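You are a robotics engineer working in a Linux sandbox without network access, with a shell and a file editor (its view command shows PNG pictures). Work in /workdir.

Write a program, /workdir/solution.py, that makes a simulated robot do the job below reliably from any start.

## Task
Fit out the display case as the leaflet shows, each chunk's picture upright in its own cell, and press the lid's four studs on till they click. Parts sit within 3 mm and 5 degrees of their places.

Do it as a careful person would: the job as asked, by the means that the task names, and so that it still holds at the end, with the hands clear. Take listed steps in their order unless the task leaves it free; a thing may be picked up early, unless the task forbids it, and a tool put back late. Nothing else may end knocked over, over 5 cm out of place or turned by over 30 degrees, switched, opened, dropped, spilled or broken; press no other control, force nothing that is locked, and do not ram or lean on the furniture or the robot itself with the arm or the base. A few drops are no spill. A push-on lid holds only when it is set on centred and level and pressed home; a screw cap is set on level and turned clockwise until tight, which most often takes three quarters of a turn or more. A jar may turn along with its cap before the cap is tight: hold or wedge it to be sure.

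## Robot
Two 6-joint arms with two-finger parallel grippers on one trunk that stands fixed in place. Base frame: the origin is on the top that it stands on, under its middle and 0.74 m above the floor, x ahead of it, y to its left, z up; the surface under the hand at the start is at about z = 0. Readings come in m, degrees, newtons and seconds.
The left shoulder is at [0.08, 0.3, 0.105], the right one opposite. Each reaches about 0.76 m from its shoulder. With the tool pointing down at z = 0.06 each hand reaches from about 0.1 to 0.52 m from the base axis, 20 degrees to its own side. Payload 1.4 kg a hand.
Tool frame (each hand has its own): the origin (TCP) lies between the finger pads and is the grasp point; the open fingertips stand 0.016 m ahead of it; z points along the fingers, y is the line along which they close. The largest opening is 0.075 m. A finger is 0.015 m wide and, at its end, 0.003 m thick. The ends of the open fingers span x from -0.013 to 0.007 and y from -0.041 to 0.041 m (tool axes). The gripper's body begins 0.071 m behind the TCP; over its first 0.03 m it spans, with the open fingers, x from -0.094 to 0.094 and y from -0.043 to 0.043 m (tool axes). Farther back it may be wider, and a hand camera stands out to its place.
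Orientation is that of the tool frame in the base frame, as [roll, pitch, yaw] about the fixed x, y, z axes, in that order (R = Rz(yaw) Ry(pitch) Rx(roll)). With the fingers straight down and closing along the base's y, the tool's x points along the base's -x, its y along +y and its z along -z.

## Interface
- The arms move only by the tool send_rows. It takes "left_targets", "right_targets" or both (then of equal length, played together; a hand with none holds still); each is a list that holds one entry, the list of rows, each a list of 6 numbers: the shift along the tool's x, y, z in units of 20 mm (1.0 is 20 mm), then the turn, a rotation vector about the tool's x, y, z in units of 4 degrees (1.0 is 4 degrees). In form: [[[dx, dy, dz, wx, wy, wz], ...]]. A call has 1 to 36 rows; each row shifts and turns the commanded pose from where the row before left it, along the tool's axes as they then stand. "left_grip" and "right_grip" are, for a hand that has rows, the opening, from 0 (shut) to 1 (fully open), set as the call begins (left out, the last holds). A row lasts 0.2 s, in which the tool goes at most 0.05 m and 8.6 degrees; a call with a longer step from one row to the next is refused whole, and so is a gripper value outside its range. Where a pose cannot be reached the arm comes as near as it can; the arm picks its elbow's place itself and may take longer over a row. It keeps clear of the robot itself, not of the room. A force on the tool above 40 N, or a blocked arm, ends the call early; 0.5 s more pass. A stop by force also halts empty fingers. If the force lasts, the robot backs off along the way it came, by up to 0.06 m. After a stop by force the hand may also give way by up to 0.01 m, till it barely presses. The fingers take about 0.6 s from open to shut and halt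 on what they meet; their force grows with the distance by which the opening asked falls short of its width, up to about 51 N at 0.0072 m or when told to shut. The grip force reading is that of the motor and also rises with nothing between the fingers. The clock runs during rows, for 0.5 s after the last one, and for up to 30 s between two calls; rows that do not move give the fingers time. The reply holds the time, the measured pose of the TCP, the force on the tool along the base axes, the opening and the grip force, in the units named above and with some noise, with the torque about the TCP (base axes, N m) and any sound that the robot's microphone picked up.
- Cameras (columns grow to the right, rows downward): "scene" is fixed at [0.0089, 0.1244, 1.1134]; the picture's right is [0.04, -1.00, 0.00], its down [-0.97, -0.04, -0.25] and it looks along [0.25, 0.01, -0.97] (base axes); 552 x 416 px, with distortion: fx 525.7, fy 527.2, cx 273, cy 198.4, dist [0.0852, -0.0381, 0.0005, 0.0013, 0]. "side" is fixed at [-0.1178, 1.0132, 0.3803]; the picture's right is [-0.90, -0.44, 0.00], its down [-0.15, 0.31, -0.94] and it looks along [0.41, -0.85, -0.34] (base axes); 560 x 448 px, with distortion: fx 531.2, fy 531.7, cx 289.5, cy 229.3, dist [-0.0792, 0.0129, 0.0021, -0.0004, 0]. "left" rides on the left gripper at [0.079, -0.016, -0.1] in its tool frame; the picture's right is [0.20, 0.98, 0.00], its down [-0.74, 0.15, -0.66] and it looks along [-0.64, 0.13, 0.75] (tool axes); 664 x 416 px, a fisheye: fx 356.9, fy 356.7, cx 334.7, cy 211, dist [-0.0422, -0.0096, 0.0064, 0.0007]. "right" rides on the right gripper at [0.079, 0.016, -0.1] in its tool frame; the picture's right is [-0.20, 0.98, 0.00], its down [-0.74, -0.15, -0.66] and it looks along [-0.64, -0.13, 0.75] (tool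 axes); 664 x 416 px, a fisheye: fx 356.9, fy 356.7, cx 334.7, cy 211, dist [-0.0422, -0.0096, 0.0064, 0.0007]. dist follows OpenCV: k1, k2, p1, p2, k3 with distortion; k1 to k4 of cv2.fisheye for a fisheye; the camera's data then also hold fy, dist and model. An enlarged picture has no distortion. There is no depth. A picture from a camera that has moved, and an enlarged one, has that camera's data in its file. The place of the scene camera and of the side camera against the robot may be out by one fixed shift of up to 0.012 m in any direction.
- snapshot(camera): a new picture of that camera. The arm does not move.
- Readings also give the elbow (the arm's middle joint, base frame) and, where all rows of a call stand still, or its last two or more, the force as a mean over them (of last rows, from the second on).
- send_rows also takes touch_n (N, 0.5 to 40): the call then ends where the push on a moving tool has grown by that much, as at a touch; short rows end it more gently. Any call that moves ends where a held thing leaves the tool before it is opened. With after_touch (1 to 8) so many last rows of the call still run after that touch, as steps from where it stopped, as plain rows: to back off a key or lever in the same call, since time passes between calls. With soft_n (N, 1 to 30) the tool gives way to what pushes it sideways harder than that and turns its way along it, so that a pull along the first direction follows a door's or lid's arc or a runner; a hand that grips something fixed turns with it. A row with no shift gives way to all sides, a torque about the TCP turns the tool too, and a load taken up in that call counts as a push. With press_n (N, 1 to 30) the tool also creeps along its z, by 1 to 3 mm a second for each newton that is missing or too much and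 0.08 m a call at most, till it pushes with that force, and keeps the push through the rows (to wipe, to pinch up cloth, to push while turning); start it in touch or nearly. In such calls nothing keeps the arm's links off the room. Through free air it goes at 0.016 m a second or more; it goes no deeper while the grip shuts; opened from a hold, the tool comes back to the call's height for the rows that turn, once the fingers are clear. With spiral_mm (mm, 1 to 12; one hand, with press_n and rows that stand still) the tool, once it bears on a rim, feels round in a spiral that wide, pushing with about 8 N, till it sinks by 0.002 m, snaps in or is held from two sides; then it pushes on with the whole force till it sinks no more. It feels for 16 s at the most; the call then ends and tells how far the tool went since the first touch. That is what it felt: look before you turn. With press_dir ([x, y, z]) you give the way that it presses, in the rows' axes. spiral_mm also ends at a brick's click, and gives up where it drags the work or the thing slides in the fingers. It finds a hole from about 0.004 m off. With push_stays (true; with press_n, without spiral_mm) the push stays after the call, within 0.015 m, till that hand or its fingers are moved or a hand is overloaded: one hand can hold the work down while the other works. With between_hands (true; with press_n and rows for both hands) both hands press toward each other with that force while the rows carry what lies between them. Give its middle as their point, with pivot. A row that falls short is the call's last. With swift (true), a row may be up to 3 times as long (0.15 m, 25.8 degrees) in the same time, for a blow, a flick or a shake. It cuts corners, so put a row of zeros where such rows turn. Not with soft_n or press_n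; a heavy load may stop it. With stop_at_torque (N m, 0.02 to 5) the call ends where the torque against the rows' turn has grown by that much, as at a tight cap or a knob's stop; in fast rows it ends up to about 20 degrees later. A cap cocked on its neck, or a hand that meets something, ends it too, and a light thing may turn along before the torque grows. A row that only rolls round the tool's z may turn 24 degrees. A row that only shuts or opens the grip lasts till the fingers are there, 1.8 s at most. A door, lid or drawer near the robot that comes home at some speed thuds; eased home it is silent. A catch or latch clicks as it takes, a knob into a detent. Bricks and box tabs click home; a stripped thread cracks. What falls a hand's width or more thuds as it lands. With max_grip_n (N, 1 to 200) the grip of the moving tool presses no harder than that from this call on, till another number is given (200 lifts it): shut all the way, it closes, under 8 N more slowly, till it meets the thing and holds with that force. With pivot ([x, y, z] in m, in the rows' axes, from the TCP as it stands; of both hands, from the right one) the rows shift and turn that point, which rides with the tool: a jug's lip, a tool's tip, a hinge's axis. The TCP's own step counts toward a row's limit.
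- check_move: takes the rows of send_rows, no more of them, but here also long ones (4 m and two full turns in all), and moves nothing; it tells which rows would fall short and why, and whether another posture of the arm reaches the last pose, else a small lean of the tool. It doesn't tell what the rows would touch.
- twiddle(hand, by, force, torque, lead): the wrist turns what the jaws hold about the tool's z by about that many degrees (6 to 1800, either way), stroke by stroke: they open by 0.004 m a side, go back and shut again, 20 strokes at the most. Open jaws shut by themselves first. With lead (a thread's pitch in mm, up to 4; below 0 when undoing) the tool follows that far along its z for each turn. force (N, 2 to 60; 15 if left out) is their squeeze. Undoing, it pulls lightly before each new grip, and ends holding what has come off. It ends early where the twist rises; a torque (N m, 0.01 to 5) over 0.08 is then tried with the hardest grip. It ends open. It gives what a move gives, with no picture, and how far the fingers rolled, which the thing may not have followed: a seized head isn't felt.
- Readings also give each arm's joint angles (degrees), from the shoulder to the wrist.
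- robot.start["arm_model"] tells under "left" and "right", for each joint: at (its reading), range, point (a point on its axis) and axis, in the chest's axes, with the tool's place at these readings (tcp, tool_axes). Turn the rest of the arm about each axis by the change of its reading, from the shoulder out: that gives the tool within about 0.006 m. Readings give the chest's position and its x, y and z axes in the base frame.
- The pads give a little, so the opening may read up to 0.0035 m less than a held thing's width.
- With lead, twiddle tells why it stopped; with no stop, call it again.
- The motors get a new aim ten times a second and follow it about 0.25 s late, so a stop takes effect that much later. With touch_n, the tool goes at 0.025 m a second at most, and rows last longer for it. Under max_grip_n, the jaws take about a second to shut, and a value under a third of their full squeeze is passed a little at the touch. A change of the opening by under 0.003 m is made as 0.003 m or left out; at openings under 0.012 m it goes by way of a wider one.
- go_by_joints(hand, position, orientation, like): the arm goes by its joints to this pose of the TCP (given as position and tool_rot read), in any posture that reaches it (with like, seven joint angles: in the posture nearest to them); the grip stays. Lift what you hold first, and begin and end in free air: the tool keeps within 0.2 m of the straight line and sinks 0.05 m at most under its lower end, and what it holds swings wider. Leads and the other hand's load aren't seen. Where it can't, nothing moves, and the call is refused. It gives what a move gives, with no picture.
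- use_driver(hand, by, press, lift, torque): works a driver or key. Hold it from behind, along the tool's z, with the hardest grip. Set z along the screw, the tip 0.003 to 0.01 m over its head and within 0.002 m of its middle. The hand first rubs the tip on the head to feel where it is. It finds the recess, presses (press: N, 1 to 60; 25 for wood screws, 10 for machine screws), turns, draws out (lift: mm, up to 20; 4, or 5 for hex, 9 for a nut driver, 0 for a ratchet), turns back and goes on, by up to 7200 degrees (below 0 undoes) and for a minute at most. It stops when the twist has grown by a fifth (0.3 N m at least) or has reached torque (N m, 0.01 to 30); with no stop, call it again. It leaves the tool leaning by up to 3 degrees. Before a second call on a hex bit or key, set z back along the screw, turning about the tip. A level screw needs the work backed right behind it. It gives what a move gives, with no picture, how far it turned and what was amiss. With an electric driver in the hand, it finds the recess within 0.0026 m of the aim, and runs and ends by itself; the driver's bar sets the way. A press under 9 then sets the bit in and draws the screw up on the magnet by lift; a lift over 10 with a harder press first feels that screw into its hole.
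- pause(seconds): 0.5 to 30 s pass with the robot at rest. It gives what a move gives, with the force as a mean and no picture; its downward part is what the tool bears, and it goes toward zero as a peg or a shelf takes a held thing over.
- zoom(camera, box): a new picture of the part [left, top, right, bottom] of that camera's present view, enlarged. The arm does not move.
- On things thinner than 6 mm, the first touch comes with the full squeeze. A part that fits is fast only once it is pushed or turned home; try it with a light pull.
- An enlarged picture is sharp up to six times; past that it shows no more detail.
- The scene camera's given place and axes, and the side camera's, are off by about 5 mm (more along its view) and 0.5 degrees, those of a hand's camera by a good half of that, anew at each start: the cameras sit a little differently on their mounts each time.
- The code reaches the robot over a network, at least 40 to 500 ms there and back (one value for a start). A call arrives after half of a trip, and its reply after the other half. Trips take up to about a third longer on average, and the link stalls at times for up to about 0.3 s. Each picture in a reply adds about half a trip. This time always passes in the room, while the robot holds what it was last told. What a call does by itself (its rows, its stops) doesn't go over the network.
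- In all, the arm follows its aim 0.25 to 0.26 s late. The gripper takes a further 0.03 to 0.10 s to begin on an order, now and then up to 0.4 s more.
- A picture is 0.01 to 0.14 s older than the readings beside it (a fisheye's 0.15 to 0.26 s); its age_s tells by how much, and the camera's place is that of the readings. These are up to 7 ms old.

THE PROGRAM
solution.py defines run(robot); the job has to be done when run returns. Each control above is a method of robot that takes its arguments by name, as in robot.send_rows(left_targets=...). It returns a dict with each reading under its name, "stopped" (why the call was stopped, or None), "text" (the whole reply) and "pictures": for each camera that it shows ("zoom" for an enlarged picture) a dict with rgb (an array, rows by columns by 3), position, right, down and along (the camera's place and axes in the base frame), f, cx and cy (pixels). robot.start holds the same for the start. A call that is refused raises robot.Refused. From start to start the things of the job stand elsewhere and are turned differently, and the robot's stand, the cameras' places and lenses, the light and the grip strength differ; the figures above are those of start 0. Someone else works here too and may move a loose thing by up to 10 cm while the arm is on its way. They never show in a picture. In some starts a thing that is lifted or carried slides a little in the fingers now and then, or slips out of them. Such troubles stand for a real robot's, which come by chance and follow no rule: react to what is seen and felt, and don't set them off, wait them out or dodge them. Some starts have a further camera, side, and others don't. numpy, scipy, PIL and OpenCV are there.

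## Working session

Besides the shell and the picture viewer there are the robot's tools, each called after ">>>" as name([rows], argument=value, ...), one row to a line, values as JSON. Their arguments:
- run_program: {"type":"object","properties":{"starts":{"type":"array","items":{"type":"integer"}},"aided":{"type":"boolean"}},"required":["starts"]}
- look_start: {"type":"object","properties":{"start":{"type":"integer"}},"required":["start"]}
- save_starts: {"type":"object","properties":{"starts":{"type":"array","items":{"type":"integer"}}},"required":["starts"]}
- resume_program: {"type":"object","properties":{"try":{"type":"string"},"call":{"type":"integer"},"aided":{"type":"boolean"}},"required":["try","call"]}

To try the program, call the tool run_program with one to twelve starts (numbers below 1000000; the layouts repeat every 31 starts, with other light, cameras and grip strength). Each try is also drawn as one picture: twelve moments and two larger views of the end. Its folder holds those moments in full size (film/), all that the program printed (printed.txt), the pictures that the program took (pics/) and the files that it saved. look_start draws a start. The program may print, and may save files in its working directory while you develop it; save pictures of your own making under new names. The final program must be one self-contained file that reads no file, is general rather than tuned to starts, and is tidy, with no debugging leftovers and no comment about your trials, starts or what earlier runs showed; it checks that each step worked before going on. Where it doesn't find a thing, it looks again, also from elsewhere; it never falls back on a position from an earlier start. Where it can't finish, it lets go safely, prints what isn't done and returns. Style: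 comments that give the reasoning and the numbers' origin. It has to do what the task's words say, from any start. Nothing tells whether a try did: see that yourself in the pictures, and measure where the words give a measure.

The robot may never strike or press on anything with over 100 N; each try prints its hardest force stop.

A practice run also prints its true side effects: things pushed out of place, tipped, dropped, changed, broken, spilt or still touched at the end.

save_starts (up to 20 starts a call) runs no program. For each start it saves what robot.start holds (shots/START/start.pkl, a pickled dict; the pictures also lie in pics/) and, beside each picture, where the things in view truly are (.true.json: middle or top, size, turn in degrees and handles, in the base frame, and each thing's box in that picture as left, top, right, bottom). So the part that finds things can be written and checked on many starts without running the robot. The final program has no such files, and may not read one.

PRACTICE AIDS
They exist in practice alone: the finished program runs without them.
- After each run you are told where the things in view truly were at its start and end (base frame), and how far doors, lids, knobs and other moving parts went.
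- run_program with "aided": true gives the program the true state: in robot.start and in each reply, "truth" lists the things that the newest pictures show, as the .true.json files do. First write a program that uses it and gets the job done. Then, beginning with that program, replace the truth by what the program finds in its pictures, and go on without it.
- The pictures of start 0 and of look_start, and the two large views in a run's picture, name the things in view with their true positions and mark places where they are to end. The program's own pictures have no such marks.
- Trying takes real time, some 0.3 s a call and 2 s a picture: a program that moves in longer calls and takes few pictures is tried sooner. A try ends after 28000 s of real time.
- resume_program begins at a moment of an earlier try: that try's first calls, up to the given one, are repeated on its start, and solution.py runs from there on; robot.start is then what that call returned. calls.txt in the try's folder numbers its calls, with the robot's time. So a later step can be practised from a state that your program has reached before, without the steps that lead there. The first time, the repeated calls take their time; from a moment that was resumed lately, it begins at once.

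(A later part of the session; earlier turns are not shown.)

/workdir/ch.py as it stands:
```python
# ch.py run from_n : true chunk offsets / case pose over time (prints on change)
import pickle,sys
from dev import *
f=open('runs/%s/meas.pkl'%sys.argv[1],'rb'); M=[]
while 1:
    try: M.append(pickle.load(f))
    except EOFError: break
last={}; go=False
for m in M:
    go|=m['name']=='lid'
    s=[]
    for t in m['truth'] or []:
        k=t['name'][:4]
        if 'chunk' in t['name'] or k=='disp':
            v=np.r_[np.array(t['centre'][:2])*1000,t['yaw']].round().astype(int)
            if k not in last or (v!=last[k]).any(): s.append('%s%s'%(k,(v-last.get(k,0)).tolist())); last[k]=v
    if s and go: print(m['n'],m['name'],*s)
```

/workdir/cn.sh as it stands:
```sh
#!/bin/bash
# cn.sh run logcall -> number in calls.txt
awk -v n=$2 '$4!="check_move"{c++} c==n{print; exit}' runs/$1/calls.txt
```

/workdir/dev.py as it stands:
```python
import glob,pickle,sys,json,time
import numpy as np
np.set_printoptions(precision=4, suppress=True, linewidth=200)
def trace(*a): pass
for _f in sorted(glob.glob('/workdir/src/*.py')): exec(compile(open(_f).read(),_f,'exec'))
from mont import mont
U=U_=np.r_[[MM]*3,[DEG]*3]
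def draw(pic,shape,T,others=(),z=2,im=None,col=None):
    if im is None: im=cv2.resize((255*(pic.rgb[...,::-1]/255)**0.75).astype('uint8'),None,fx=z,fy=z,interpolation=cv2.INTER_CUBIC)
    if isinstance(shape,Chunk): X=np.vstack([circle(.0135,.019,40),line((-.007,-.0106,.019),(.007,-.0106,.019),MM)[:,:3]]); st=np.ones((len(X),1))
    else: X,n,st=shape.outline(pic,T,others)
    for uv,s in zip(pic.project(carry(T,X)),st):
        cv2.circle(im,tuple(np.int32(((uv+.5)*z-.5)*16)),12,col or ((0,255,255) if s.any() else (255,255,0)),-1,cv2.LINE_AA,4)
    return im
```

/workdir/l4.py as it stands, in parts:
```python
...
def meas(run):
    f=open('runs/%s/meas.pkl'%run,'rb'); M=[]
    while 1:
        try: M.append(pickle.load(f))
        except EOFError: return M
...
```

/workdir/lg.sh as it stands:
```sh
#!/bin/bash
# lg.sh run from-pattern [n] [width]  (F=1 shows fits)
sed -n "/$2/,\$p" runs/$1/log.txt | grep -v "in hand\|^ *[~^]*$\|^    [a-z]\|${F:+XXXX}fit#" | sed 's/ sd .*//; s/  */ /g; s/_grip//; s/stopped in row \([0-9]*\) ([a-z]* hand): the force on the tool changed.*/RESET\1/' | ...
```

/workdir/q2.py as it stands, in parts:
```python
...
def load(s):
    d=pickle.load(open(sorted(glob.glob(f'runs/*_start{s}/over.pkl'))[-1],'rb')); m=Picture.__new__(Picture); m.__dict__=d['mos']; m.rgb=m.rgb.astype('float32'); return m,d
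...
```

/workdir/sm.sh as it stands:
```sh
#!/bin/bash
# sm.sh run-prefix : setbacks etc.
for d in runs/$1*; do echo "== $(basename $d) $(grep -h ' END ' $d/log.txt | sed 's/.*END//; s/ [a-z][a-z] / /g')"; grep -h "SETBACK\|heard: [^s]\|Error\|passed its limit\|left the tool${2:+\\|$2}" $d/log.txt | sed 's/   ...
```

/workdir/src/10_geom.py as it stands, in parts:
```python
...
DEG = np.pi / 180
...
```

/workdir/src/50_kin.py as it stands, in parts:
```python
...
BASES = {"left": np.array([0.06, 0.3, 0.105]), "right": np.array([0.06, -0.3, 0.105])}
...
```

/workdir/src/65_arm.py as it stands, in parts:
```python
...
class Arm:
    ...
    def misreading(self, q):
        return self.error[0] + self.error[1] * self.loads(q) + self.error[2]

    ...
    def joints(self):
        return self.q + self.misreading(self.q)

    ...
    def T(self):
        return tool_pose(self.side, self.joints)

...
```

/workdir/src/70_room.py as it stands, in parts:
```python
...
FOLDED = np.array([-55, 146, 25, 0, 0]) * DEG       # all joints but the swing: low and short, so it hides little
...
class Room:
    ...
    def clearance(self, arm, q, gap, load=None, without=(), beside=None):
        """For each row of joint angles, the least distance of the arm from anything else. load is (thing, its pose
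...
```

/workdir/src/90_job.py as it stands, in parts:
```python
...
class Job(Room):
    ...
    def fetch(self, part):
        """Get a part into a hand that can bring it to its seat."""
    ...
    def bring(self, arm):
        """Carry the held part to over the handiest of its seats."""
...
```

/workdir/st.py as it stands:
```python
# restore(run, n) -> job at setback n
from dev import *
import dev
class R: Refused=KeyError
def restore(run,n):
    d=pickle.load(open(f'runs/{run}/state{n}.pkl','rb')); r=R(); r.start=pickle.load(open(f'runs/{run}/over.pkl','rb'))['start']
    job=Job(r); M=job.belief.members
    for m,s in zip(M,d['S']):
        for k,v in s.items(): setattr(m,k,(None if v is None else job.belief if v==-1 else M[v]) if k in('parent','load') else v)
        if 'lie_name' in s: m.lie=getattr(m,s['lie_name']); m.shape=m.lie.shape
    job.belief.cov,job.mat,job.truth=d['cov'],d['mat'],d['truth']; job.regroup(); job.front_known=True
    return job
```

```bash
cd /workdir && export OMP_NUM_THREADS=1 PYTHONPATH=.:$PYTHONPATH && grep "LEFT\|inspected" runs/052_start97/log.txt | cut -c1-140 | sed 's/  */ /g'; ./lg.sh 052_start97 "plan lid" 24 | tail -14; sed -i 's/go|=m\[.name.\]==.lid./go|=m["name"]==(sys.argv[2] if len(sys.argv)>2 else "lid")/' ch.py; python ch.py 052_start97 "red chunk" | grep "disp\|red"
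```

```text
 413 72 LEFT long divider [-0.9 -0.6 1.4 -0.4 0.5 0.1] max 2.6 TRUE [ 1. -0. 14.5] yaw 0 tilt 0
 467 93 LEFT short divider 1 [-0.4 1.5 0.9 2.6 -0.6 -0.3] max 1.8 TRUE [-1. 0. 14.5] yaw 0 tilt 0
 523 113 LEFT short divider 2 [-0.6 1.7 1.2 2.6 -0.6 -0. ] max 1.9 TRUE [ 0. 0. 14.5] yaw 0 tilt 0
 631 147 LEFT short divider 3 [-0.6 1.5 0.7 2.1 -0.3 -0.2] max 1.7 TRUE [-1. -0. 14.5] yaw 0 tilt 0
 704 185 LEFT red chunk [-0.1 1.8 -0. -0. 0. 0.4] max 1.9 TRUE [ 0. 2. 10.5] yaw 0 tilt 0
 734 204 LEFT red chunk [ 0.6 1.4 0. -0. 0. 0.2] max 1.5 TRUE [ 1. 2. 10.5] yaw 0 tilt 0
 783 228 LEFT yellow chunk [-0.3 0.8 0. 0. -0. 0. ] max 0.8 TRUE [ 0. 1. 10.5] yaw 0 tilt 0
 856 261 LEFT blue chunk [-0.2 -0.1 -0. -0. -0. 0.6] max 0.4 TRUE [-0. 1. 10.5] yaw 1 tilt 0
 931 296 LEFT pink chunk [-0.7 0.7 -0. -0. 0. -0.1] max 0.7 TRUE [-1. 2. 10.5] yaw 0 tilt 0
 990 323 LEFT green chunk [ 1.2 -0.5 0. 0. 0. 0.4] max 1.3 TRUE [ 2. -0. 10.5] yaw 0 tilt 0
1039 349 LEFT black chunk [ 0.7 -1.1 -0. 0. -0. 0.4] max 1.2 TRUE [ 1. -0. 10.5] yaw 1 tilt 0
1097 378 LEFT orange chunk [ 0.3 -0.6 0. 0. -0. -0.9] max 0.9 TRUE [ 1. -0. 10.5] yaw -1 tilt 0
1138 400 LEFT purple chunk [-0.2 -0.5 -0. 0. -0. 0.3] max 0.5 TRUE [-0. 1. 10.5] yaw 1 tilt 0
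1146 403 inspected red chunk [ 0.53 1.51 0. -0. 0. 0.1 ]
1146 403 inspected yellow chunk [-0.29 0.82 0. 0. -0. 0.01]
1146 403 inspected pink chunk [-0.63 0.6 -0. -0. 0. -0.08]
1146 403 inspected green chunk [ 1.18 -0.39 0. 0. 0. 0.27]
1146 403 inspected black chunk [ 0.59 -1.23 0. 0. -0. 0.04]
1146 403 inspected orange chunk [ 0.3 -0.6 0.01 0. -0. -1.06]
1146 403 inspected purple chunk [-0.45 -0.59 -0. 0. -0. 0.23]
1151 405 inspected blue chunk [-0.29 0.01 -0.01 -0. -0. 0.66]
1221 432 LEFT lid [ 0. 0. 11.5 0. 0. 0. ] max 11.5 TRUE [ 0. 0. 12.5] yaw 0 tilt 0
1322 463 LEFT stud 1 [ 0. -0.9 1.7 2.5 -1.9 -0.2] max 2.1 TRUE [-0.3 -1.7 10.5] yaw 22 tilt 0
1411 505 LEFT stud 2 [ 0.6 -0.1 1. -0. -1.7 0.4] max 1.3 TRUE [-164.4 -44.1 -31.5] yaw 52 tilt 0
1464 532 LEFT stud 3 [-0.3 -0.1 1.6 -0.4 0.9 -0. ] max 1.8 TRUE [0.6 0.4 8.5] yaw 53 tilt 0
1517 559 LEFT stud 4 [-0.1 -0.7 2.1 -1. -0.3 0.3] max 2.2 TRUE [ -0.2 129.7 8.5] yaw 7 tilt 0
1171 417 surprise 3.63676484498229
1174 418 send r 15 {} [288.4 61.2 75.1] F [-0.1, -1.6, -3.9] gap 0.0213 
1175 419 line up [-3.49 -0.18 16.57 -0.06 0.31 0.14] 3.6753590757638843
1178 420 send r 14 {} [285.4 61.9 76.5] F [0.1, 0.6, -1.4] gap 0.0213 
1180 421 line up [-1.56 -0.57 18.21 -0.14 0.09 0.1 ] 1.6878074320289538
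1183 422 send r 14 {} [284.1 61.1 76.1] F [-0.6, -1.8, -1.8] gap 0.0213 
1184 423 line up [ 0.55 0.22 17.55 0.18 -0.16 0.16] 0.7531762564731148
1186 424 send r 4 {} [283.9 60.6 73.1] F [-0.12, 0.02, -1.81] gap 0.0213 
1196 425 send r 36 {} [285.1 61.4 64. ] F [-1.6, -1.5, -3.7] gap 0.0213 
1196 425 shallow [-0.63 -0.29 5.79 -0.02 0.18 0.1 ]
1208 426 send r 21 {'press_n': 4} [284.6 61.1 58.4] F [-0.59, -1.08, 2.14] gap 0.0213 
1209 427 after wiggle [ 0.13 -0.4 0.13 0.03 -0.23 0.31]
1215 428 send r 7 {'press_n': 12} [284.3 60.9 56.2] F [1.02, 1.21, 9.17] gap 0.0213 
1217 429 send r 12 {'touch_n': 0.5} [284.6 61.5 57.1] F [-1.2, -2.1, -0.2] gap 0.0213 RESET2
106 red chunk red [-23, 218, 12]
107 red chunk red [-15, 1, -1]
109 case red [34, 171, -88]
111 case red [1, 0, -1]
113 case red [2, 2, 0]
115 case red [0, -2, 0]
117 case red [-1, 1, 0]
125 case red [1, -3, 1]
127 case red [-1, 2, -1]
129 case red [1, 1, 0]
289 case disp[0, 0, 1] red [-1, 1, 1] yell[-1, 1, 1] blue[-1, 0, 1] pink[0, 0, 1] gree[-1, 2, 0] blac[-1, 0, -1] oran[0, 1, 1] purp[-1, 0, 0]
309 case disp[0, -1, 0] oran[-1, -1, -1]
333 case red [0, -1, 0] pink[-1, 0, 0]
```

```bash
cd /workdir && export OMP_NUM_THREADS=1 PYTHONPATH=.:$PYTHONPATH && cat > ch2.py <<'EOF'
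# ch2.py prefix.. : true displacement of chunks relative to the case by the lid stage and the stud stage
import pickle,sys,glob
import numpy as np
CH='red yellow blue pink green black orange purple'.split()
N=np.array([((k%4-1.5)*68+1j*(0.5-k//4)*62) for k in range(8)])
def state(D):
    c=D['display case'][0]; z=lambda t:(t['centre'][0]+1j*t['centre'][1])*1000
    S=D['short divider']; pts=np.array([z(t) for t in S+D['long divider']+[c]]); m=pts.mean()
    y0=np.radians(c['yaw']); loc=(pts-m)*np.exp(-1j*y0); dy=(loc.imag*loc.real).sum()/(loc.real**2).sum()
    y=y0+0.7*dy
    return (np.array([z(D[k+' painted chunk'][0]) for k in CH])-m)*np.exp(-1j*y)-N,m,np.degrees(y)
for pre in sys.argv[1:]:
  for d in sorted(glob.glob('runs/%s*'%pre)):
    try: f=open(d+'/meas.pkl','rb')
    except Exception: continue
    D={}; S={}
    while 1:
        try: m=pickle.load(f)
        except EOFError: break
        E={}
        for t in m['truth'] or []: E.setdefault(t['name'],[]).append(t)
        D.update({k:v for k,v in E.items() if len(v)>=len(D.get(k,[]))})
        k='a' if m['name']=='lid' else 'b' if m['name']=='pin' else None
        if k and k not in S: S[k]=state(D)
    if 'b' not in S: continue
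    S['c']=state(D); a,b,c=S['a'],S['b'],S['c']
    print(d[5:].ljust(13),'before %.1f | lid moved %.1f (case %.1f %+.1f) | studs moved %.1f (case %.1f %+.1f) | end %.1f'%(abs(a[0]).max(),np.sort(abs(b[0]-a[0]))[-4:].mean(),abs(b[1]-a[1]),b[2]-a[2],np.sort(abs(c[0]-b[0]))[-4:].mean(),abs(c[1]-b[1]),c[2]-b[2],abs(c[0]).max()))
EOF
python ch2.py 039 043 052
```

```text
039_start76   before 1.4 | lid moved 0.6 (case 0.0 +0.0) | studs moved 0.6 (case 0.2 -0.3) | end 1.2
039_start87   before 1.6 | lid moved 0.5 (case 0.0 +0.0) | studs moved 0.2 (case 0.0 +0.0) | end 1.6
039_start88   before 2.1 | lid moved 0.6 (case 0.2 +0.0) | studs moved 1.1 (case 5.0 -0.9) | end 2.2
039_start89   before 2.5 | lid moved 0.4 (case 0.4 -0.0) | studs moved 0.9 (case 2.6 +0.9) | end 2.3
039_start90   before 2.2 | lid moved 0.6 (case 0.2 +0.0) | studs moved 0.8 (case 0.8 +0.3) | end 1.9
039_start91   before 1.8 | lid moved 0.0 (case 0.0 +0.0) | studs moved 1.2 (case 1.0 -0.0) | end 2.0
039_start92   before 2.0 | lid moved 0.6 (case 0.0 +0.0) | studs moved 0.5 (case 0.4 +0.0) | end 1.5
039_start93   before 1.7 | lid moved 0.6 (case 0.2 +0.0) | studs moved 0.9 (case 1.8 +0.0) | end 1.8
039_start94   before 2.3 | lid moved 0.5 (case 0.0 +0.0) | studs moved 1.6 (case 1.6 +0.9) | end 2.2
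039_start95   before 2.4 | lid moved 3.1 (case 7.2 +0.3) | studs moved 0.9 (case 1.5 +0.0) | end 4.3
039_start96   before 2.3 | lid moved 0.6 (case 0.2 -0.0) | studs moved 0.9 (case 1.2 -0.2) | end 2.0
039_start97   before 1.4 | lid moved 0.0 (case 0.0 +0.0) | studs moved 3.3 (case 7.1 -1.2) | end 3.9
043_start100  before 1.4 | lid moved 0.6 (case 0.4 +0.0) | studs moved 0.6 (case 0.3 -0.0) | end 1.7
043_start101  before 2.8 | lid moved 0.5 (case 0.0 +0.0) | studs moved 0.8 (case 0.0 +0.0) | end 2.2
043_start102  before 1.6 | lid moved 0.4 (case 0.0 +0.0) | studs moved 0.7 (case 0.6 -0.0) | end 1.7
043_start104  before 1.3 | lid moved 0.0 (case 0.0 +0.0) | studs moved 9.2 (case 3.5 -0.6) | end 9.9
043_start105  before 1.1 | lid moved 1.2 (case 1.0 -0.1) | studs moved 0.9 (case 0.8 +0.4) | end 1.4
043_start106  before 2.1 | lid moved 0.5 (case 0.4 -0.0) | studs moved 0.9 (case 0.9 +0.0) | end 2.3
043_start88   before 2.2 | lid moved 0.5 (case 0.0 +0.0) | studs moved 0.6 (case 0.6 +0.0) | end 2.2
043_start93   before 1.5 | lid moved 0.2 (case 0.0 +0.0) | studs moved 0.2 (case 0.0 +0.0) | end 1.5
043_start97   before 2.0 | lid moved 0.5 (case 0.0 +0.0) | studs moved 1.0 (case 0.0 +0.0) | end 2.0
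043_start98   before 1.8 | lid moved 0.7 (case 0.0 +0.0) | studs moved 1.4 (case 2.8 +0.3) | end 2.3
043_start99   before 2.5 | lid moved 1.9 (case 1.0 -0.6) | studs moved 1.5 (case 3.7 -0.6) | end 3.3
052_start103  before 1.6 | lid moved 0.8 (case 0.2 -0.0) | studs moved 0.8 (case 1.3 +0.3) | end 1.6
052_start104  before 2.4 | lid moved 0.3 (case 0.0 +0.0) | studs moved 0.5 (case 0.0 +0.0) | end 2.4
052_start107  before 1.8 | lid moved 0.0 (case 0.0 +0.0) | studs moved 1.2 (case 1.2 -0.3) | end 1.4
052_start109  before 1.8 | lid moved 0.4 (case 0.2 -0.0) | studs moved 0.0 (case 0.0 +0.0) | end 1.9
052_start110  before 2.5 | lid moved 0.4 (case 0.4 +0.0) | studs moved 1.1 (case 0.4 +0.3) | end 2.3
052_start111  before 1.9 | lid moved 0.6 (case 0.3 +0.0) | studs moved 0.7 (case 0.6 +0.0) | end 1.8
052_start112  before 2.4 | lid moved 0.2 (case 0.2 +0.0) | studs moved 0.6 (case 0.4 -0.0) | end 2.2
052_start113  before 2.5 | lid moved 0.0 (case 0.0 +0.0) | studs moved 1.0 (case 0.2 +0.3) | end 1.9
052_start93   before 1.8 | lid moved 0.6 (case 0.6 +0.0) | studs moved 0.9 (case 3.9 -1.5) | end 1.4
052_start97   before 2.2 | lid moved 3.6 (case 1.0 +1.2) | studs moved 0.9 (case 0.8 -0.3) | end 4.6
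052_start99   before 1.4 | lid moved 0.3 (case 0.0 +0.0) | studs moved 0.7 (case 0.2 +0.3) | end 1.9
```

```bash
cd /workdir && export OMP_NUM_THREADS=1 PYTHONPATH=.:$PYTHONPATH && F=1 ./lg.sh 052_start97 " 425 shallow" 14; for r in 039_start95 043_start99; do echo $r; python ch.py $r | head -3; F=1 ./lg.sh $r "plan lid" 200 | sed -n '/shallow/,/LEFT lid/p' | grep -v "lid right\|lid left"| cut -c1-120; done
```

```text
1196 425 shallow [-0.63 -0.29 5.79 -0.02 0.18 0.1 ]
1208 426 send r 21 {'press_n': 4} [284.6 61.1 58.4] F [-0.59, -1.08, 2.14] gap 0.0213 
1209 427 fit#289 case right 1 share 0.83 n 584 d [-0.24 -0.87 0.48 -0.17 0.07 0.12]
1209 427 fit#290 lid right 1 share 0.95 n 95 d [ 0.33 0.55 0.3 0.15 -0.18 0.04]
1209 427 after wiggle [ 0.13 -0.4 0.13 0.03 -0.23 0.31]
1215 428 send r 7 {'press_n': 12} [284.3 60.9 56.2] F [1.02, 1.21, 9.17] gap 0.0213 
1217 429 send r 12 {'touch_n': 0.5} [284.6 61.5 57.1] F [-1.2, -2.1, -0.2] gap 0.0213 RESET2
1218 430 send r 5 {'right': 0.53} [285. 62.3 57.4] F [0.29, -0.38, 0.61] gap 0.0402 
1219 431 send r 7 {} [282.6 58.8 100.1] F [0.21, 0.2, -0.79] gap 0.0402 
1221 432 fit#291 case right 1 share 0.87 n 646 d [-1.06 0.11 0.77 0. -0.06 0.8 ]
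1221 432 fit#292 lid right 1 share 0.83 n 168 d [-1.17 -0.39 -0.56 -0.22 0.03 -0.27]
1221 432 fit#293 lid right 1 share 0.31 n 65 d [-8.23 22.77 -0.45 0.13 0.07 -0.11]
1221 432 LEFT lid [ 0. 0. 11.5 0. 0. 0. ] max 11.5 TRUE [ 0. 0. 12.5] yaw 0 tilt 0
1221 432 plan stud 1 at [ 0.45 0.24 -0. ] taking 0.00 direct 0.01 left tilt 0 None
039_start95
370 case blue[1, 0, 0]
372 case disp[7, 2, 0] red [6, 1, 1] yell[5, 1, 1] blue[3, 1, 1] pink[4, 0, 1] gree[5, 2, 1] blac[4, 2, 0] oran[4, 2, 0] purp[3, 1, 1]
393 case red [1, 0, 0] blue[1, 0, 0] pink[0, 1, 0] blac[0, -1, 0] purp[0, 0, -1]
1173 464 shallow [-0.53 -0.82 6.09 -0.15 0.03 0.05]
1185 465 send r 21 {'press_n': 4} [ 329.5 -197.5 54.4] F [-0.17, -0.1, 1.59] gap 0.0213 
1186 466 fit#370 case right 1 share 0.92 n 451 d [-0.31 -0.05 -0.09 -0.08 0. -0.05]
1186 466 after wiggle [-0.12 -0.8 1.19 0.02 -0.05 0.05]
1188 467 send r 7 {'press_n': 12} [ 333.8 -195.9 55.3] F [0.9, 0.1, 1.0] gap 0.0213 stopped in row 1 (right hand): the f
1191 468 send r 7 {'press_n': 4.29} [ 333.7 -195.5 55.3] F [0.98, 0.35, 2.58] gap 0.0213 stops so far: 1, the hardest at
1195 469 send r 7 {'press_n': 1.53} [ 333.6 -195.5 55.4] F [0.57, 0.06, 0.42] gap 0.0213 stops so far: 1, the hardest at
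1196 470 send r 5 {'right': 0.53} [ 331. -196.5 55.5] F [-1.39, -0.27, -0.36] gap 0.0403 stops so far: 1, the hardest at
1197 471 send r 7 {} [ 329.6 -202.7 100.5] F [-0.54, 0.48, -0.98] gap 0.0403 stops so far: 1, the hardest at 51 N
1198 472 fit#372 case right 1 share 0.80 n 452 d [-0.05 -6.58 -0.16 -0.48 -0.05 0.44]
1198 472 surprise 5.832721565919025
1198 472 surprise 4.955125337155597
1198 472 surprise 3.594835161812816
1198 472 LEFT lid [ 0. -0. 11.5 0. 0. 0. ] max 11.5 TRUE [ 1.2 0.8 12.5] yaw 0 tilt 0
043_start99
226 case disp[0, 1, -1] red [-1, 0, 1] yell[0, 1, 0] blue[-1, 0, 0] pink[0, 0, -1] gree[-1, 0, 0] blac[0, 1, 0] oran[-1, 1, 0] purp[0, 0, -1]
247 case yell[-1, -1, 0] blac[-1, -1, 0] oran[0, -1, -1] purp[-1, 0, 0]
264 case disp[1, 0, 0] yell[1, 1, 0] gree[0, 0, 1] blac[1, 1, 0] oran[1, 1, 1] purp[1, 0, 1]
1003 367 shallow [-0.09 0.33 6.54 0.05 -0.16 0.15]
1017 368 send r 21 {'press_n': 4} [240.3 168.2 63. ] F [-0.15, -0.46, 2.64] gap 0.0214 
1018 369 fit#224 case right 1 share 0.85 n 576 d [-0.06 -0.34 0.16 -0.32 0.14 -0.07]
1018 369 after wiggle [ 0.62 -0.06 1.03 0.13 -0.1 0.12]
1025 370 send r 7 {'press_n': 12} [241.2 168.5 60.8] F [-0.39, -1.56, 8.31] gap 0.0214 
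1031 371 send r 7 {'press_n': 4.29} [241.3 168.9 61.3] F [-1.24, -2.68, 3.48] gap 0.0214 
1036 372 send r 7 {'press_n': 1.53} [241.5 168.8 61.4] F [-1.57, -3.46, 0.27] gap 0.0214 
1039 373 send r 5 {'right': 0.53} [241.8 168.8 62.4] F [0.0, 0.09, 0.05] gap 0.0403 
1040 374 send r 7 {} [239.6 164.2 101.7] F [0.08, 0.02, -0.94] gap 0.0403 
1041 375 fit#226 case right 1 share 0.91 n 639 d [-0.6 0.27 0.88 -0.17 0.17 -0.53]
1041 375 LEFT lid [ 0. 0. 11.5 0. 0. 0. ] max 11.5 TRUE [ 0.8 -1.2 12.5] yaw 0 tilt 0
```

```bash
cd /workdir && export OMP_NUM_THREADS=1 PYTHONPATH=.:$PYTHONPATH && ./sm.sh 052 | grep -A3 "start11[012]\|start109\|start93" | cut -c1-140; cat >> st.py <<'EOF'
def dry(job):
    np.set_printoptions(precision=3,suppress=True,linewidth=200)
    for a in job.arms:
        def fol(path,step=0,gap=None,free=True,a=a):
            print('follow',a.side,len(path),(path[-1]/DEG).round()); a.q=path[-1]-a.misreading(path[-1])
        a.follow=fol; a.allows=lambda *x:True
    return job.arms
EOF
python - <<'EOF'
from st import *
for run,n in ('052_start108',2),('052_start111',1):
    job=restore(run,n); l,r=dry(job)
    print(l.joints/DEG,l.T[:3,3],r.joints/DEG,r.T[:3,3],[a.load and a.load.name for a in job.arms])
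    def park(arm,keep_in_view=None,clear_of=()):
        o=np.sign(BASES[arm.side][1]); P=np.array([np.r_[s*o*DEG,FOLDED] for s in (-35,-15,0,10,25,40,70,100,130)])
        print('now',job.clearance(arm,P,arm.gap),'\nthere',job.clearance(arm,P,arm.gap,beside=clear_of),'\nalone',job.clearance(arm,P,arm.gap,beside=[])); raise KeyError
    job.park=park
    try: job.fetch(job.chunks[0]) if n==2 else job.bring(r)
    except KeyError: pass
EOF
```

```text
== 052_start109  1.7/-1 0.7/0 1.7/0 0.6/0 1.9/-1 0.6/0 0.6/-1 1.5/-1
 540 190 SETBACK#1 the right arm was held up @ place fetch take move follow
== 052_start110  1.3/0 1.7/0 0.6/1 1.5/0 1.3/0 2.2/0 1.6/1 2.3/0
 754 300 SETBACK#1 the right arm was held up @ place fetch take move follow
== 052_start111  0.9/0 2.2/0 0.8/-1 0.9/1 1.6/0 1.6/1 1.5/0 0.6/0
 550 167 SETBACK#1 no room to fold the left arm @ place bring may_go make_way park
== 052_start112  1.5/-1 1.7/-1 0.3/-1 1.8/0 1.0/0 1.2/0 0.9/0 0.5/0
 565 184 r  the force on the tool passed its limit at 46 N 
 565 184 SETBACK#1 the right arm was held up @ place fetch take close_on move follow
== 052_start113  1.6/0 1.0/0 0.6/0 0.3/0 0.9/0 0.6/0 1.0/-1 1.4/0
--
== 052_start93  0.4/0 0.8/1 1.4/1 0.5/1 1.7/1 0.2/1 1.0/1 1.1/0
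1041 395 SETBACK#1 the lid could not be lined up @ place slot_in line_up
1449 572 SETBACK#2 the stud 4 was not found @ place fetch find_again
1475 587 SETBACK#3 no hand can reach the stud 4 @ place fetch drag_clear
[-57.514  46.426  44.763  71.12    9.821  28.546] [ 0.319 -0.12   0.1  ] [ -0.876 -54.181 145.163  25.778  -0.432  -1.249] [ 0.306 -0.303  0.167] [None, None]
now [-0.063 -0.001  0.014  0.013 -0.043 -0.088 -0.14  -0.145 -0.111] 
there [-0.063 -0.054 -0.027  0.002 -0.043 -0.088 -0.14  -0.145 -0.111] 
alone [-0.063 -0.001  0.037  0.013 -0.043 -0.088 -0.14  -0.145 -0.111]
[ -0.847 -55.451 145.384  26.357  -1.133  -0.444] [0.303 0.299 0.169] [ 72.863  25.247  81.119  72.239 -29.608 -85.333] [0.132 0.082 0.092] [None, 'yellow chunk']
now [-0.046  0.027  0.037  0.031  0.038  0.03   0.014 -0.035 -0.099] 
there [-0.046 -0.04  -0.009  0.022  0.028  0.028  0.014  0.005 -0.052] 
alone [0.038 0.037 0.037 0.035 0.038 0.035 0.014 0.005 0.035]
```

```bash
cd /workdir && export OMP_NUM_THREADS=1 PYTHONPATH=.:$PYTHONPATH && python - <<'EOF'
from st import *
for run,n in ('052_start108',2),('052_start111',1):
    job=restore(run,n); l,r=dry(job); print(job.mat)
    R=job.route
    def route(arm,goal,gap):
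        print('route',arm.side,goal/DEG,job.clearance(arm,np.linspace(arm.joints,goal,12),gap)); return R(arm,goal,gap)
    job.route=route
    try: job.fetch(job.chunks[0]) if n==2 else job.bring(r)
    except Exception as e: print(repr(e))
EOF
grep -B4 "SETBACK#1" runs/052_start111/log.txt | cut -c1-330; for s in 109 110 112; do grep -B2 "SETBACK#1" runs/052_start$s/log.txt | grep -v fit#| cut -c1-330; done
```

```text
[[-0.044 -0.43 ]
 [ 0.74   0.778]]
route right [-10. -55. 146.  25.   0.   0.] [0.013 0.017 0.015 0.014 0.012 0.01  0.027 0.027 0.024 0.02  0.017 0.013]
Setback('no room to fold the right arm')
[[-0.048 -0.438]
 [ 0.744  0.782]]
route left [ 40. -55. 146.  25.   0.   0.] [0.035 0.034 0.033 0.03  0.023 0.015 0.037 0.037 0.037 0.036 0.033 0.03 ]
Setback('no room to fold the left arm')
 536 165   send r 4 {} [ 91.1 113.8  33. ] F [0.08, -0.98, -0.07] gap 0.0521 
 536 165 at grasp [ 0.63 -0.58  0.12 -0.09 -0.26  0.08]
 538 166   send r 5 {'right_grip': 0.0} [ 92.3 113.4  32.9] F [0.27, -0.03, 1.06] gap 0.033 
 542 167   send r 11 {} [131.2  97.  103.8] F [0.08, 0.17, -0.42] gap 0.033 
 550 167 SETBACK#1 no room to fold the left arm @ install place bring may_go make_way park
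 540 190   send r 8 {} [ 170.2 -278.4   68.9] F [0.4, 0.5, 1.0] gap 0.0521  right hand out of reach, approached as far as the arm can: row 4 (row 4: the arm would meet the robot's body; short by 0.007 m and 0.0 degrees)
 540 190 SETBACK#1 the right arm was held up @ install place fetch take move follow
 754 300   send r 7 {} [ 138.9 -221.    43.2] F [-0.4, -0.6, 0.8] gap 0.0521  right hand out of reach, approached as far as the arm can: row 2 (row 2: the arm would meet the robot's body; short by 0.006 m and 0.0 degrees)
 754 300 SETBACK#1 the right arm was held up @ install place fetch take move follow
 564 183   send r 7 {} [ 130.1 -232.9   13.8] F [5.57, -4.1, 23.28] gap 0.0458 
 565 184   send r 4 {} [ 131.3 -232.2   15.8] F [8.91, -8.63, 39.37] gap 0.0458 stopped in row 4 (right hand): the force on the tool passed its limit at 46 N (the readings are from after the stop); the commanded pose is now the measured one stops so far: 1, the hardest at 46 N stopped in row 4 (right hand): the force on the tool
 565 184 SETBACK#1 the right arm was held up @ install place fetch take close_on move follow
```

```bash
cd /workdir && export OMP_NUM_THREADS=1 PYTHONPATH=.:$PYTHONPATH && grep -n "def clearance" -A14 src/30_shapes.py; ./lg.sh 052_start112 "plan blue" 26 130;  python - <<'EOF'
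from st import *
job=restore('052_start112',1); l,r=dry(job); c=job.chunks[2]
print(r.joints/DEG,r.q/DEG,r.T,r.gap,c.T[:3,3],[t['centre'] for t in job.truth if t['name'].startswith('blue')])
print(job.clearance(r,r.joints[None],r.gap,without=[c],beside=[]))
EOF
sed -n 160,192p src/80_parts.py; ls runs/052_start112/pics | grep "^20\|^21" | grep png
```

```text
73:    def clearance(self, T, points):
74-        """A lower bound of each point's distance from the shape at pose T."""
75-        local = carry(inverse(T), points)
76-        distance = np.maximum(self.low - local, local - self.high).max(-1)
77-        near = distance < 0.07
78-        distance[near] = (self.faces[..., :3] @ local[near].T + self.faces[..., 3:]).max(1).min(0)
79-        return distance
80-
81-    def outline(self, picture, T, others):
82-        """Edge points that show in the picture: places, pixel normals, and the step in tint across each."""
83-        X, uv, normal = edge_pixels(picture, T, self.edges)
84-        keep = picture.inside(uv)
85-        edges, X, uv, normal = self.edges[keep], X[keep], uv[keep], normal[keep]
86-        scene = [(self, T)] + list(others)
87-        distance = np.linalg.norm(X, axis=1)
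 555 178 plan blue chunk at [ 0.13 -0.24 0. ] taking 0.60 direct 0.60 right tilt 10 None
 559 179 send r 15 {'right': 0.61} [ 152.2 -235.5 96.1] F [0.58, 0.2, 0.3] gap 0.0462 
 561 181 send r 8 {} [ 133.3 -235.2 35.7] F [-0.09, -0.37, 0.82] gap 0.0462 
 564 183 send r 7 {} [ 130.1 -232.9 13.8] F [5.57, -4.1, 23.28] gap 0.0458 
 565 184 send r 4 {} [ 131.3 -232.2 15.8] F [8.91, -8.63, 39.37] gap 0.0458 stopped in row 4 (right hand): the force on the tool p
 565 184 SETBACK#1 the right arm was held up @ install place fetch take close_on move follow
 565 185 send r 10 {} [ 130.8 -233.3 20.8] F [1.1, 0.2, -1.4] gap 0.0462 right hand out of reach, approached as far as the arm can
 566 185 plan blue chunk at [ 0.13 -0.24 0. ] taking 1.06 direct 1.06 right tilt 11 None
 567 185 refused right [ 52.98 -18.09 145.82 62.77 -3.85 -43.78]
 568 185 plan blue chunk at [ 0.13 -0.24 0. ] taking 1.24 direct 1.24 right tilt 14 None
 571 186 send r 8 {'right': 0.61} [ 133.7 -209.8 95.5] F [-0.56, -0.52, -0.27] gap 0.0462 stops so far: 1, the hardest at 46 N
 571 187 surprise 4.831959651940055
 571 187 surprise 4.4046248242755635
 573 188 send r 8 {} [ 131.2 -224. 35.8] F [-0.64, 0.39, 0.38] gap 0.0462 stops so far: 1, the hardest at 46 N
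 575 190 send r 6 {} [ 127.3 -226.7 17.5] F [5.42, 1.95, 20.71] gap 0.0458 stops so far: 1, the hardest at 46 N
 576 191 send r 4 {} [ 126.4 -226.8 16. ] F [8.45, 2.26, 27.45] gap 0.0457 stops so far: 1, the hardest at 46 N
 576 191 at grasp [ 1.75 1.42 -1.51 0.04 -0.56 -0.51]
 578 192 send r 5 {'right': 0.0} [ 123. -221.2 14.8] F [5.73, 3.63, 24.83] gap 0.0292 stops so far: 1, the hardest at 46 N
 581 193 send r 10 {} [ 134.4 -201.4 88.4] F [-0.38, -1.01, -0.42] gap 0.0292 stops so far: 1, the hardest at 46 N
 588 194 send r 22 {} [ 165.2 -102.7 103.2] F [0.29, 1.04, 0.63] gap 0.0292 stops so far: 1, the hardest at 46 N
 594 196 send r 13 {} [177.2 -97. 26.5] F [-0.23, -0.19, 0.31] gap 0.0292 stops so far: 1, the hardest at 46 N
 596 197 send r 7 {'press_n': 2} [177.8 -97.5 24.8] F [-0.6, 0.16, 2.23] gap 0.0292 stops so far: 1, the hardest at 46 N
 598 198 send r 5 {'right': 0.61} [179. -95.5 25.7] F [-0.18, 0.75, 0.21] gap 0.0461 stops so far: 1, the hardest at 46 N
 599 199 send r 10 {} [166.4 -94.4 103. ] F [0.15, -0.36, -0.76] gap 0.0461 stops so far: 1, the hardest at 46 N
 601 200 send l 8 {} [309.7 343. 178.1] F [-0.1, -0.11, -0.96] gap 0.0392 stops so far: 1, the hardest at 46 N
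 604 201 send r 29 {} [ 311.1 -335.1 187.6] F [0.24, -0.01, 1.2] gap 0.0461 stops so far: 1, the hardest at 46 N
[ 19.848 -19.665 147.16   61.631  -5.217  28.437] [ 21.058 -21.552 149.325  58.299  -4.811  32.356] [[-0.971  0.157 -0.179  0.128]
 [ 0.154  0.988  0.032 -0.237]
 [ 0.182  0.003 -0.983  0.024]
 [ 0.     0.     0.     1.   ]] 0.0458 [ 0.129 -0.238  0.   ] [[0.132, -0.238, 0.01]]
[0.006]

class ChunkPart(RoundPart):
    stencil, level, reach, pitch, enough, symmetric = staticmethod(chunk_stencil), 0.01, 0.027, 3 * MM, 0.45, False
    depth, gives, tolerance = 0.036, (1.5, 1.5, 1.5, 7.0), np.array([1.9, 1.9, 5]) * MM
    on_side, on_head = (Tipped(LUMP, angle, (0.025, 0.039), 0.054) for angle in (90, 180))
    favour = 1.0        # if its picture shows, that settles it

    def __init__(self, colour, case, seat):
        # Its flattest sides are those above and below the picture.
        grips = grip_set(BOTH_WAYS + [(90, 0.5), (270, 0.5)], range(-30, 51, 5), 4, (-2.5, 8))
        self.upright = Lie(Chunk(colour), (0.025, 0.039), 0.052, *grips)
        self.cornered = Cornered(self.upright.shape, (0.025, 0.042), 0.046)
        super().__init__(f"{colour} chunk", case, seat)

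    def guesses(self, picture, area):
        return [standing(*picture.on_level(uv, CHUNK_HEIGHT)[:2], yaw)
                for _, colour, uv, yaw in chunks_in(picture, *area.ravel()) if colour == self.upright.shape.colour]

    def fallen_spots(self, picture, area):
        """Among other things it is no lump on the mat, but its picture may show."""
        near = inverse(picture.T) @ standing(*self.T[:2, 3])
        T, _ = self.upright.shape.search(picture, near, 0.13, np.arange(0, 360, 12) * DEG)
        return [picture.T @ T] + super().fallen_spots(picture, area)

    def confirm(self, picture):
        """On its side, its outline is the same either way round; the end that faces the camera is painted or not."""
        if self.lie is self.on_side:
            near_end = CHUNK_HEIGHT * ((inverse(self.T) @ picture.T)[2, 3] > CHUNK_HEIGHT / 2)
            tints = tint(picture.sample(picture.pixel(carry(self.T, level_grid(8, MM, near_end)))))
            if (length(tints.std((0, 1))) > 0.18) != (near_end > 0):
                self.rest_at(self.T @ pose(CHUNK_HEIGHT * UP, about(0, np.pi)), 3 * MM, 5 * DEG)


201_right.png
203_right.png
206_right.png
209_right.png
212_right.png
216_right.png
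218_right.png
```

```bash
cd /workdir && python - <<'EOF'
import cv2,numpy as np
ims=[cv2.imread(f'runs/052_start112/pics/{n}_right.png') for n in (201,203,209,212)]
cv2.imwrite('v/a.png',(255*(np.vstack([np.hstack(ims[:2]),np.hstack(ims[2:])])/255)**.7).astype('uint8'))
EOF
./cn.sh 052_start112 182; sed -n 1,66p src/80_parts.py | grep -n "def grip_set" -A18; sed -n 1,70p src/55_hand.py
```

```text
184 474.0 s snapshot
7:def grip_set(yaws, tilts, tip_height, contact=(-0.5, 10.5), offsets=(0,)):
8-    """Tool poses over the spot where a part lies, and a cost for each; yaws are (degrees, cost) pairs. The hand only ever
9-    tilts about the line along which it closes, so the pads stay upright. The pads' point contact (x, z in mm) lies over
10-    the part's middle, or by an offset nearer the camera; the fingers' lowest corner is at tip_height."""
11-    grips, costs = [], []
12-    for (yaw, cost), tilt, offset in itertools.product(yaws, tilts, offsets):
13-        R = about(1, np.pi - tilt * DEG)
14-        lowest = min((R @ [x, 0, 15.5])[2] for x in (FINGER_EDGE, -5.5))
15-        place = np.array([-offset - (R @ [contact[0], 0, contact[1]])[0], 0, tip_height - lowest]) * MM
16-        grips.append(standing(0, 0, yaw * DEG) @ pose(place, R))
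17-        costs.append(cost + (tilt / 22) ** 2 + abs(abs(offset) - abs(offsets[0])) / 50)
18-    return np.array(grips), np.array(costs)
19-
20-
21-def taking_over(held, grips):
22-    """The cost of each of these grips, on a part that the other hand holds with the grip held, for being near that hand."""
23-    balls = hand_balls("left", 0.03)
24-    points = balls[:, :3] @ grips[:, :3, :3].transpose(0, 2, 1) + grips[:, None, :3, 3]
25-    room = (hand_shape(0.044).clearance(held, points) - balls[:, 3]).min(1)
# ---------------------------------------------------------------- the hand
# Tool frame, millimetres. A finger's edge toward the camera is straight; the other one slants.
# Each level: z, x of the slanting edge, thickness.

FINGER_LEVELS = [(15.5, -5.5, 3), (-12, -31, 8), (-34, -51, 17), (-47, -92, 23), (-55, -92, 26)]
FINGER_EDGE, WIDEST = 7, 0.075
MOUNTS = {"left": nudge([0.079, -0.016, -0.1, -0.5997, -0.488, 1.3039]),        # the cameras, as designed
          "right": nudge([0.079, 0.016, -0.1, -0.515, -0.6326, 1.69])}


def finger_corners(gap, side, extra=0.0):
    """A finger's four corners at each level, grown by extra millimetres."""
    inner = gap / 2 / MM
    return np.array([box((x - 1.4 * extra, FINGER_EDGE + extra),
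                         (side * (inner - extra / 2), side * (inner + thickness + extra)), (z + extra,))
                     for z, x, thickness in FINGER_LEVELS])


@functools.lru_cache(None)
def hand_shape(gap):
    pieces = [box((-95, 10), (-50, 50), (-86, -51)), box((-75, -14), (-30, 30), (-190, -86)),
              box((66, 104), (-34, 34), (-128, -93)), box((-14, 70), (-22, 22), (-140, -105))]
    for side in -1, 1:
        levels = finger_corners(gap, side, 1.2)
        pieces += [np.vstack(pair) for pair in zip(levels, levels[1:])]
    return Shape([(points, HIDING) for points in pieces])


def hand_balls(side, gap):
    """The hand as balls (x, y, z, radius): bare points on the fingers' ends, with room to spare elsewhere."""
    balls = [(0.085, MOUNTS[side][1, 3], -0.11, 0.019), (0.05, 0, -0.12, 0.016), (0.015, 0, -0.125, 0.016)]
    balls += [(x, y, -0.069, 0.024) for x in (-0.08, -0.043, -0.006) for y in (-0.033, 0, 0.033)]
    balls += [(-0.0445, 0, z, 0.036) for z in (-0.11, -0.14, -0.17)]
    for finger in -1, 1:
        levels = finger_corners(gap, finger)
        for k, radius, count in (0, 0.0, 7), (1, 2 * MM, 3), (2, 5 * MM, 3):
            points = np.linspace(levels[k], levels[k + 1], count)[k > 0:].reshape(-1, 3)
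            balls += [(*point, radius) for point in points]
    return np.array(balls)


def limb_balls(side, q):
    """Upper arm, forearm and wrist motors as balls: centres (... x n x 3) and radii."""
    joints = skeleton(side, q)
    motor = joints[..., 3, :] + (about(2, q[..., 0]) @ about(1, q[..., 1:4].sum(-1)))[..., 0] * -0.065
    shares = np.array([(1 - far, far, 0) for far in (0.2, 0.4, 0.6, 0.8, 1)] + [(0, 1 - far, far) for far in (0.3, 0.65, 1)])
    centres = [shares @ joints[..., :3, :], motor[..., None, :], (motor + joints[..., 2, :] - joints[..., 3, :])[..., None, :]]
    return np.concatenate(centres, -2), np.array([0.034, 0.036, 0.036, 0.04, 0.07, 0.06, 0.05, 0.045, 0.045, 0.025])


class FingerOutline:
    """The open fingers as their own camera sees them; fitting it tells how the camera sits on the hand."""

    roughness = Shape.roughness

    def __init__(self, gap):
        g = gap / 2 / MM
        strokes = [((7, g + 20.34, -42), (7, g + 10.32, -18)), ((7, g + 6.81, -7), (7, g + 3.44, 12)),
                   ((7, g + 2.2, 15.48), (7, g + 0.5, 15.48)), ((-10.32, g, 10), (-38.51, g + 1.5, -22))]
        one = np.vstack([line(np.array(a) * MM, np.array(b) * MM, pitch * MM)
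                         for (a, b), pitch in zip(strokes, (1.9, 1.4, 0.4, 1.9))])
        self.edges = np.vstack([one, one * [1, -1, 1, 1, -1, 1]])
        self.steps = np.outer(np.repeat([1, -1], len(one)), [-0.05, -0.2, 0.6])

    def outline(self, picture, T, others):
        _, uv, normal = edge_pixels(picture, T, self.edges)
        keep = picture.inside(uv)
        return self.edges[keep, :3], normal[keep], self.steps[keep]
```

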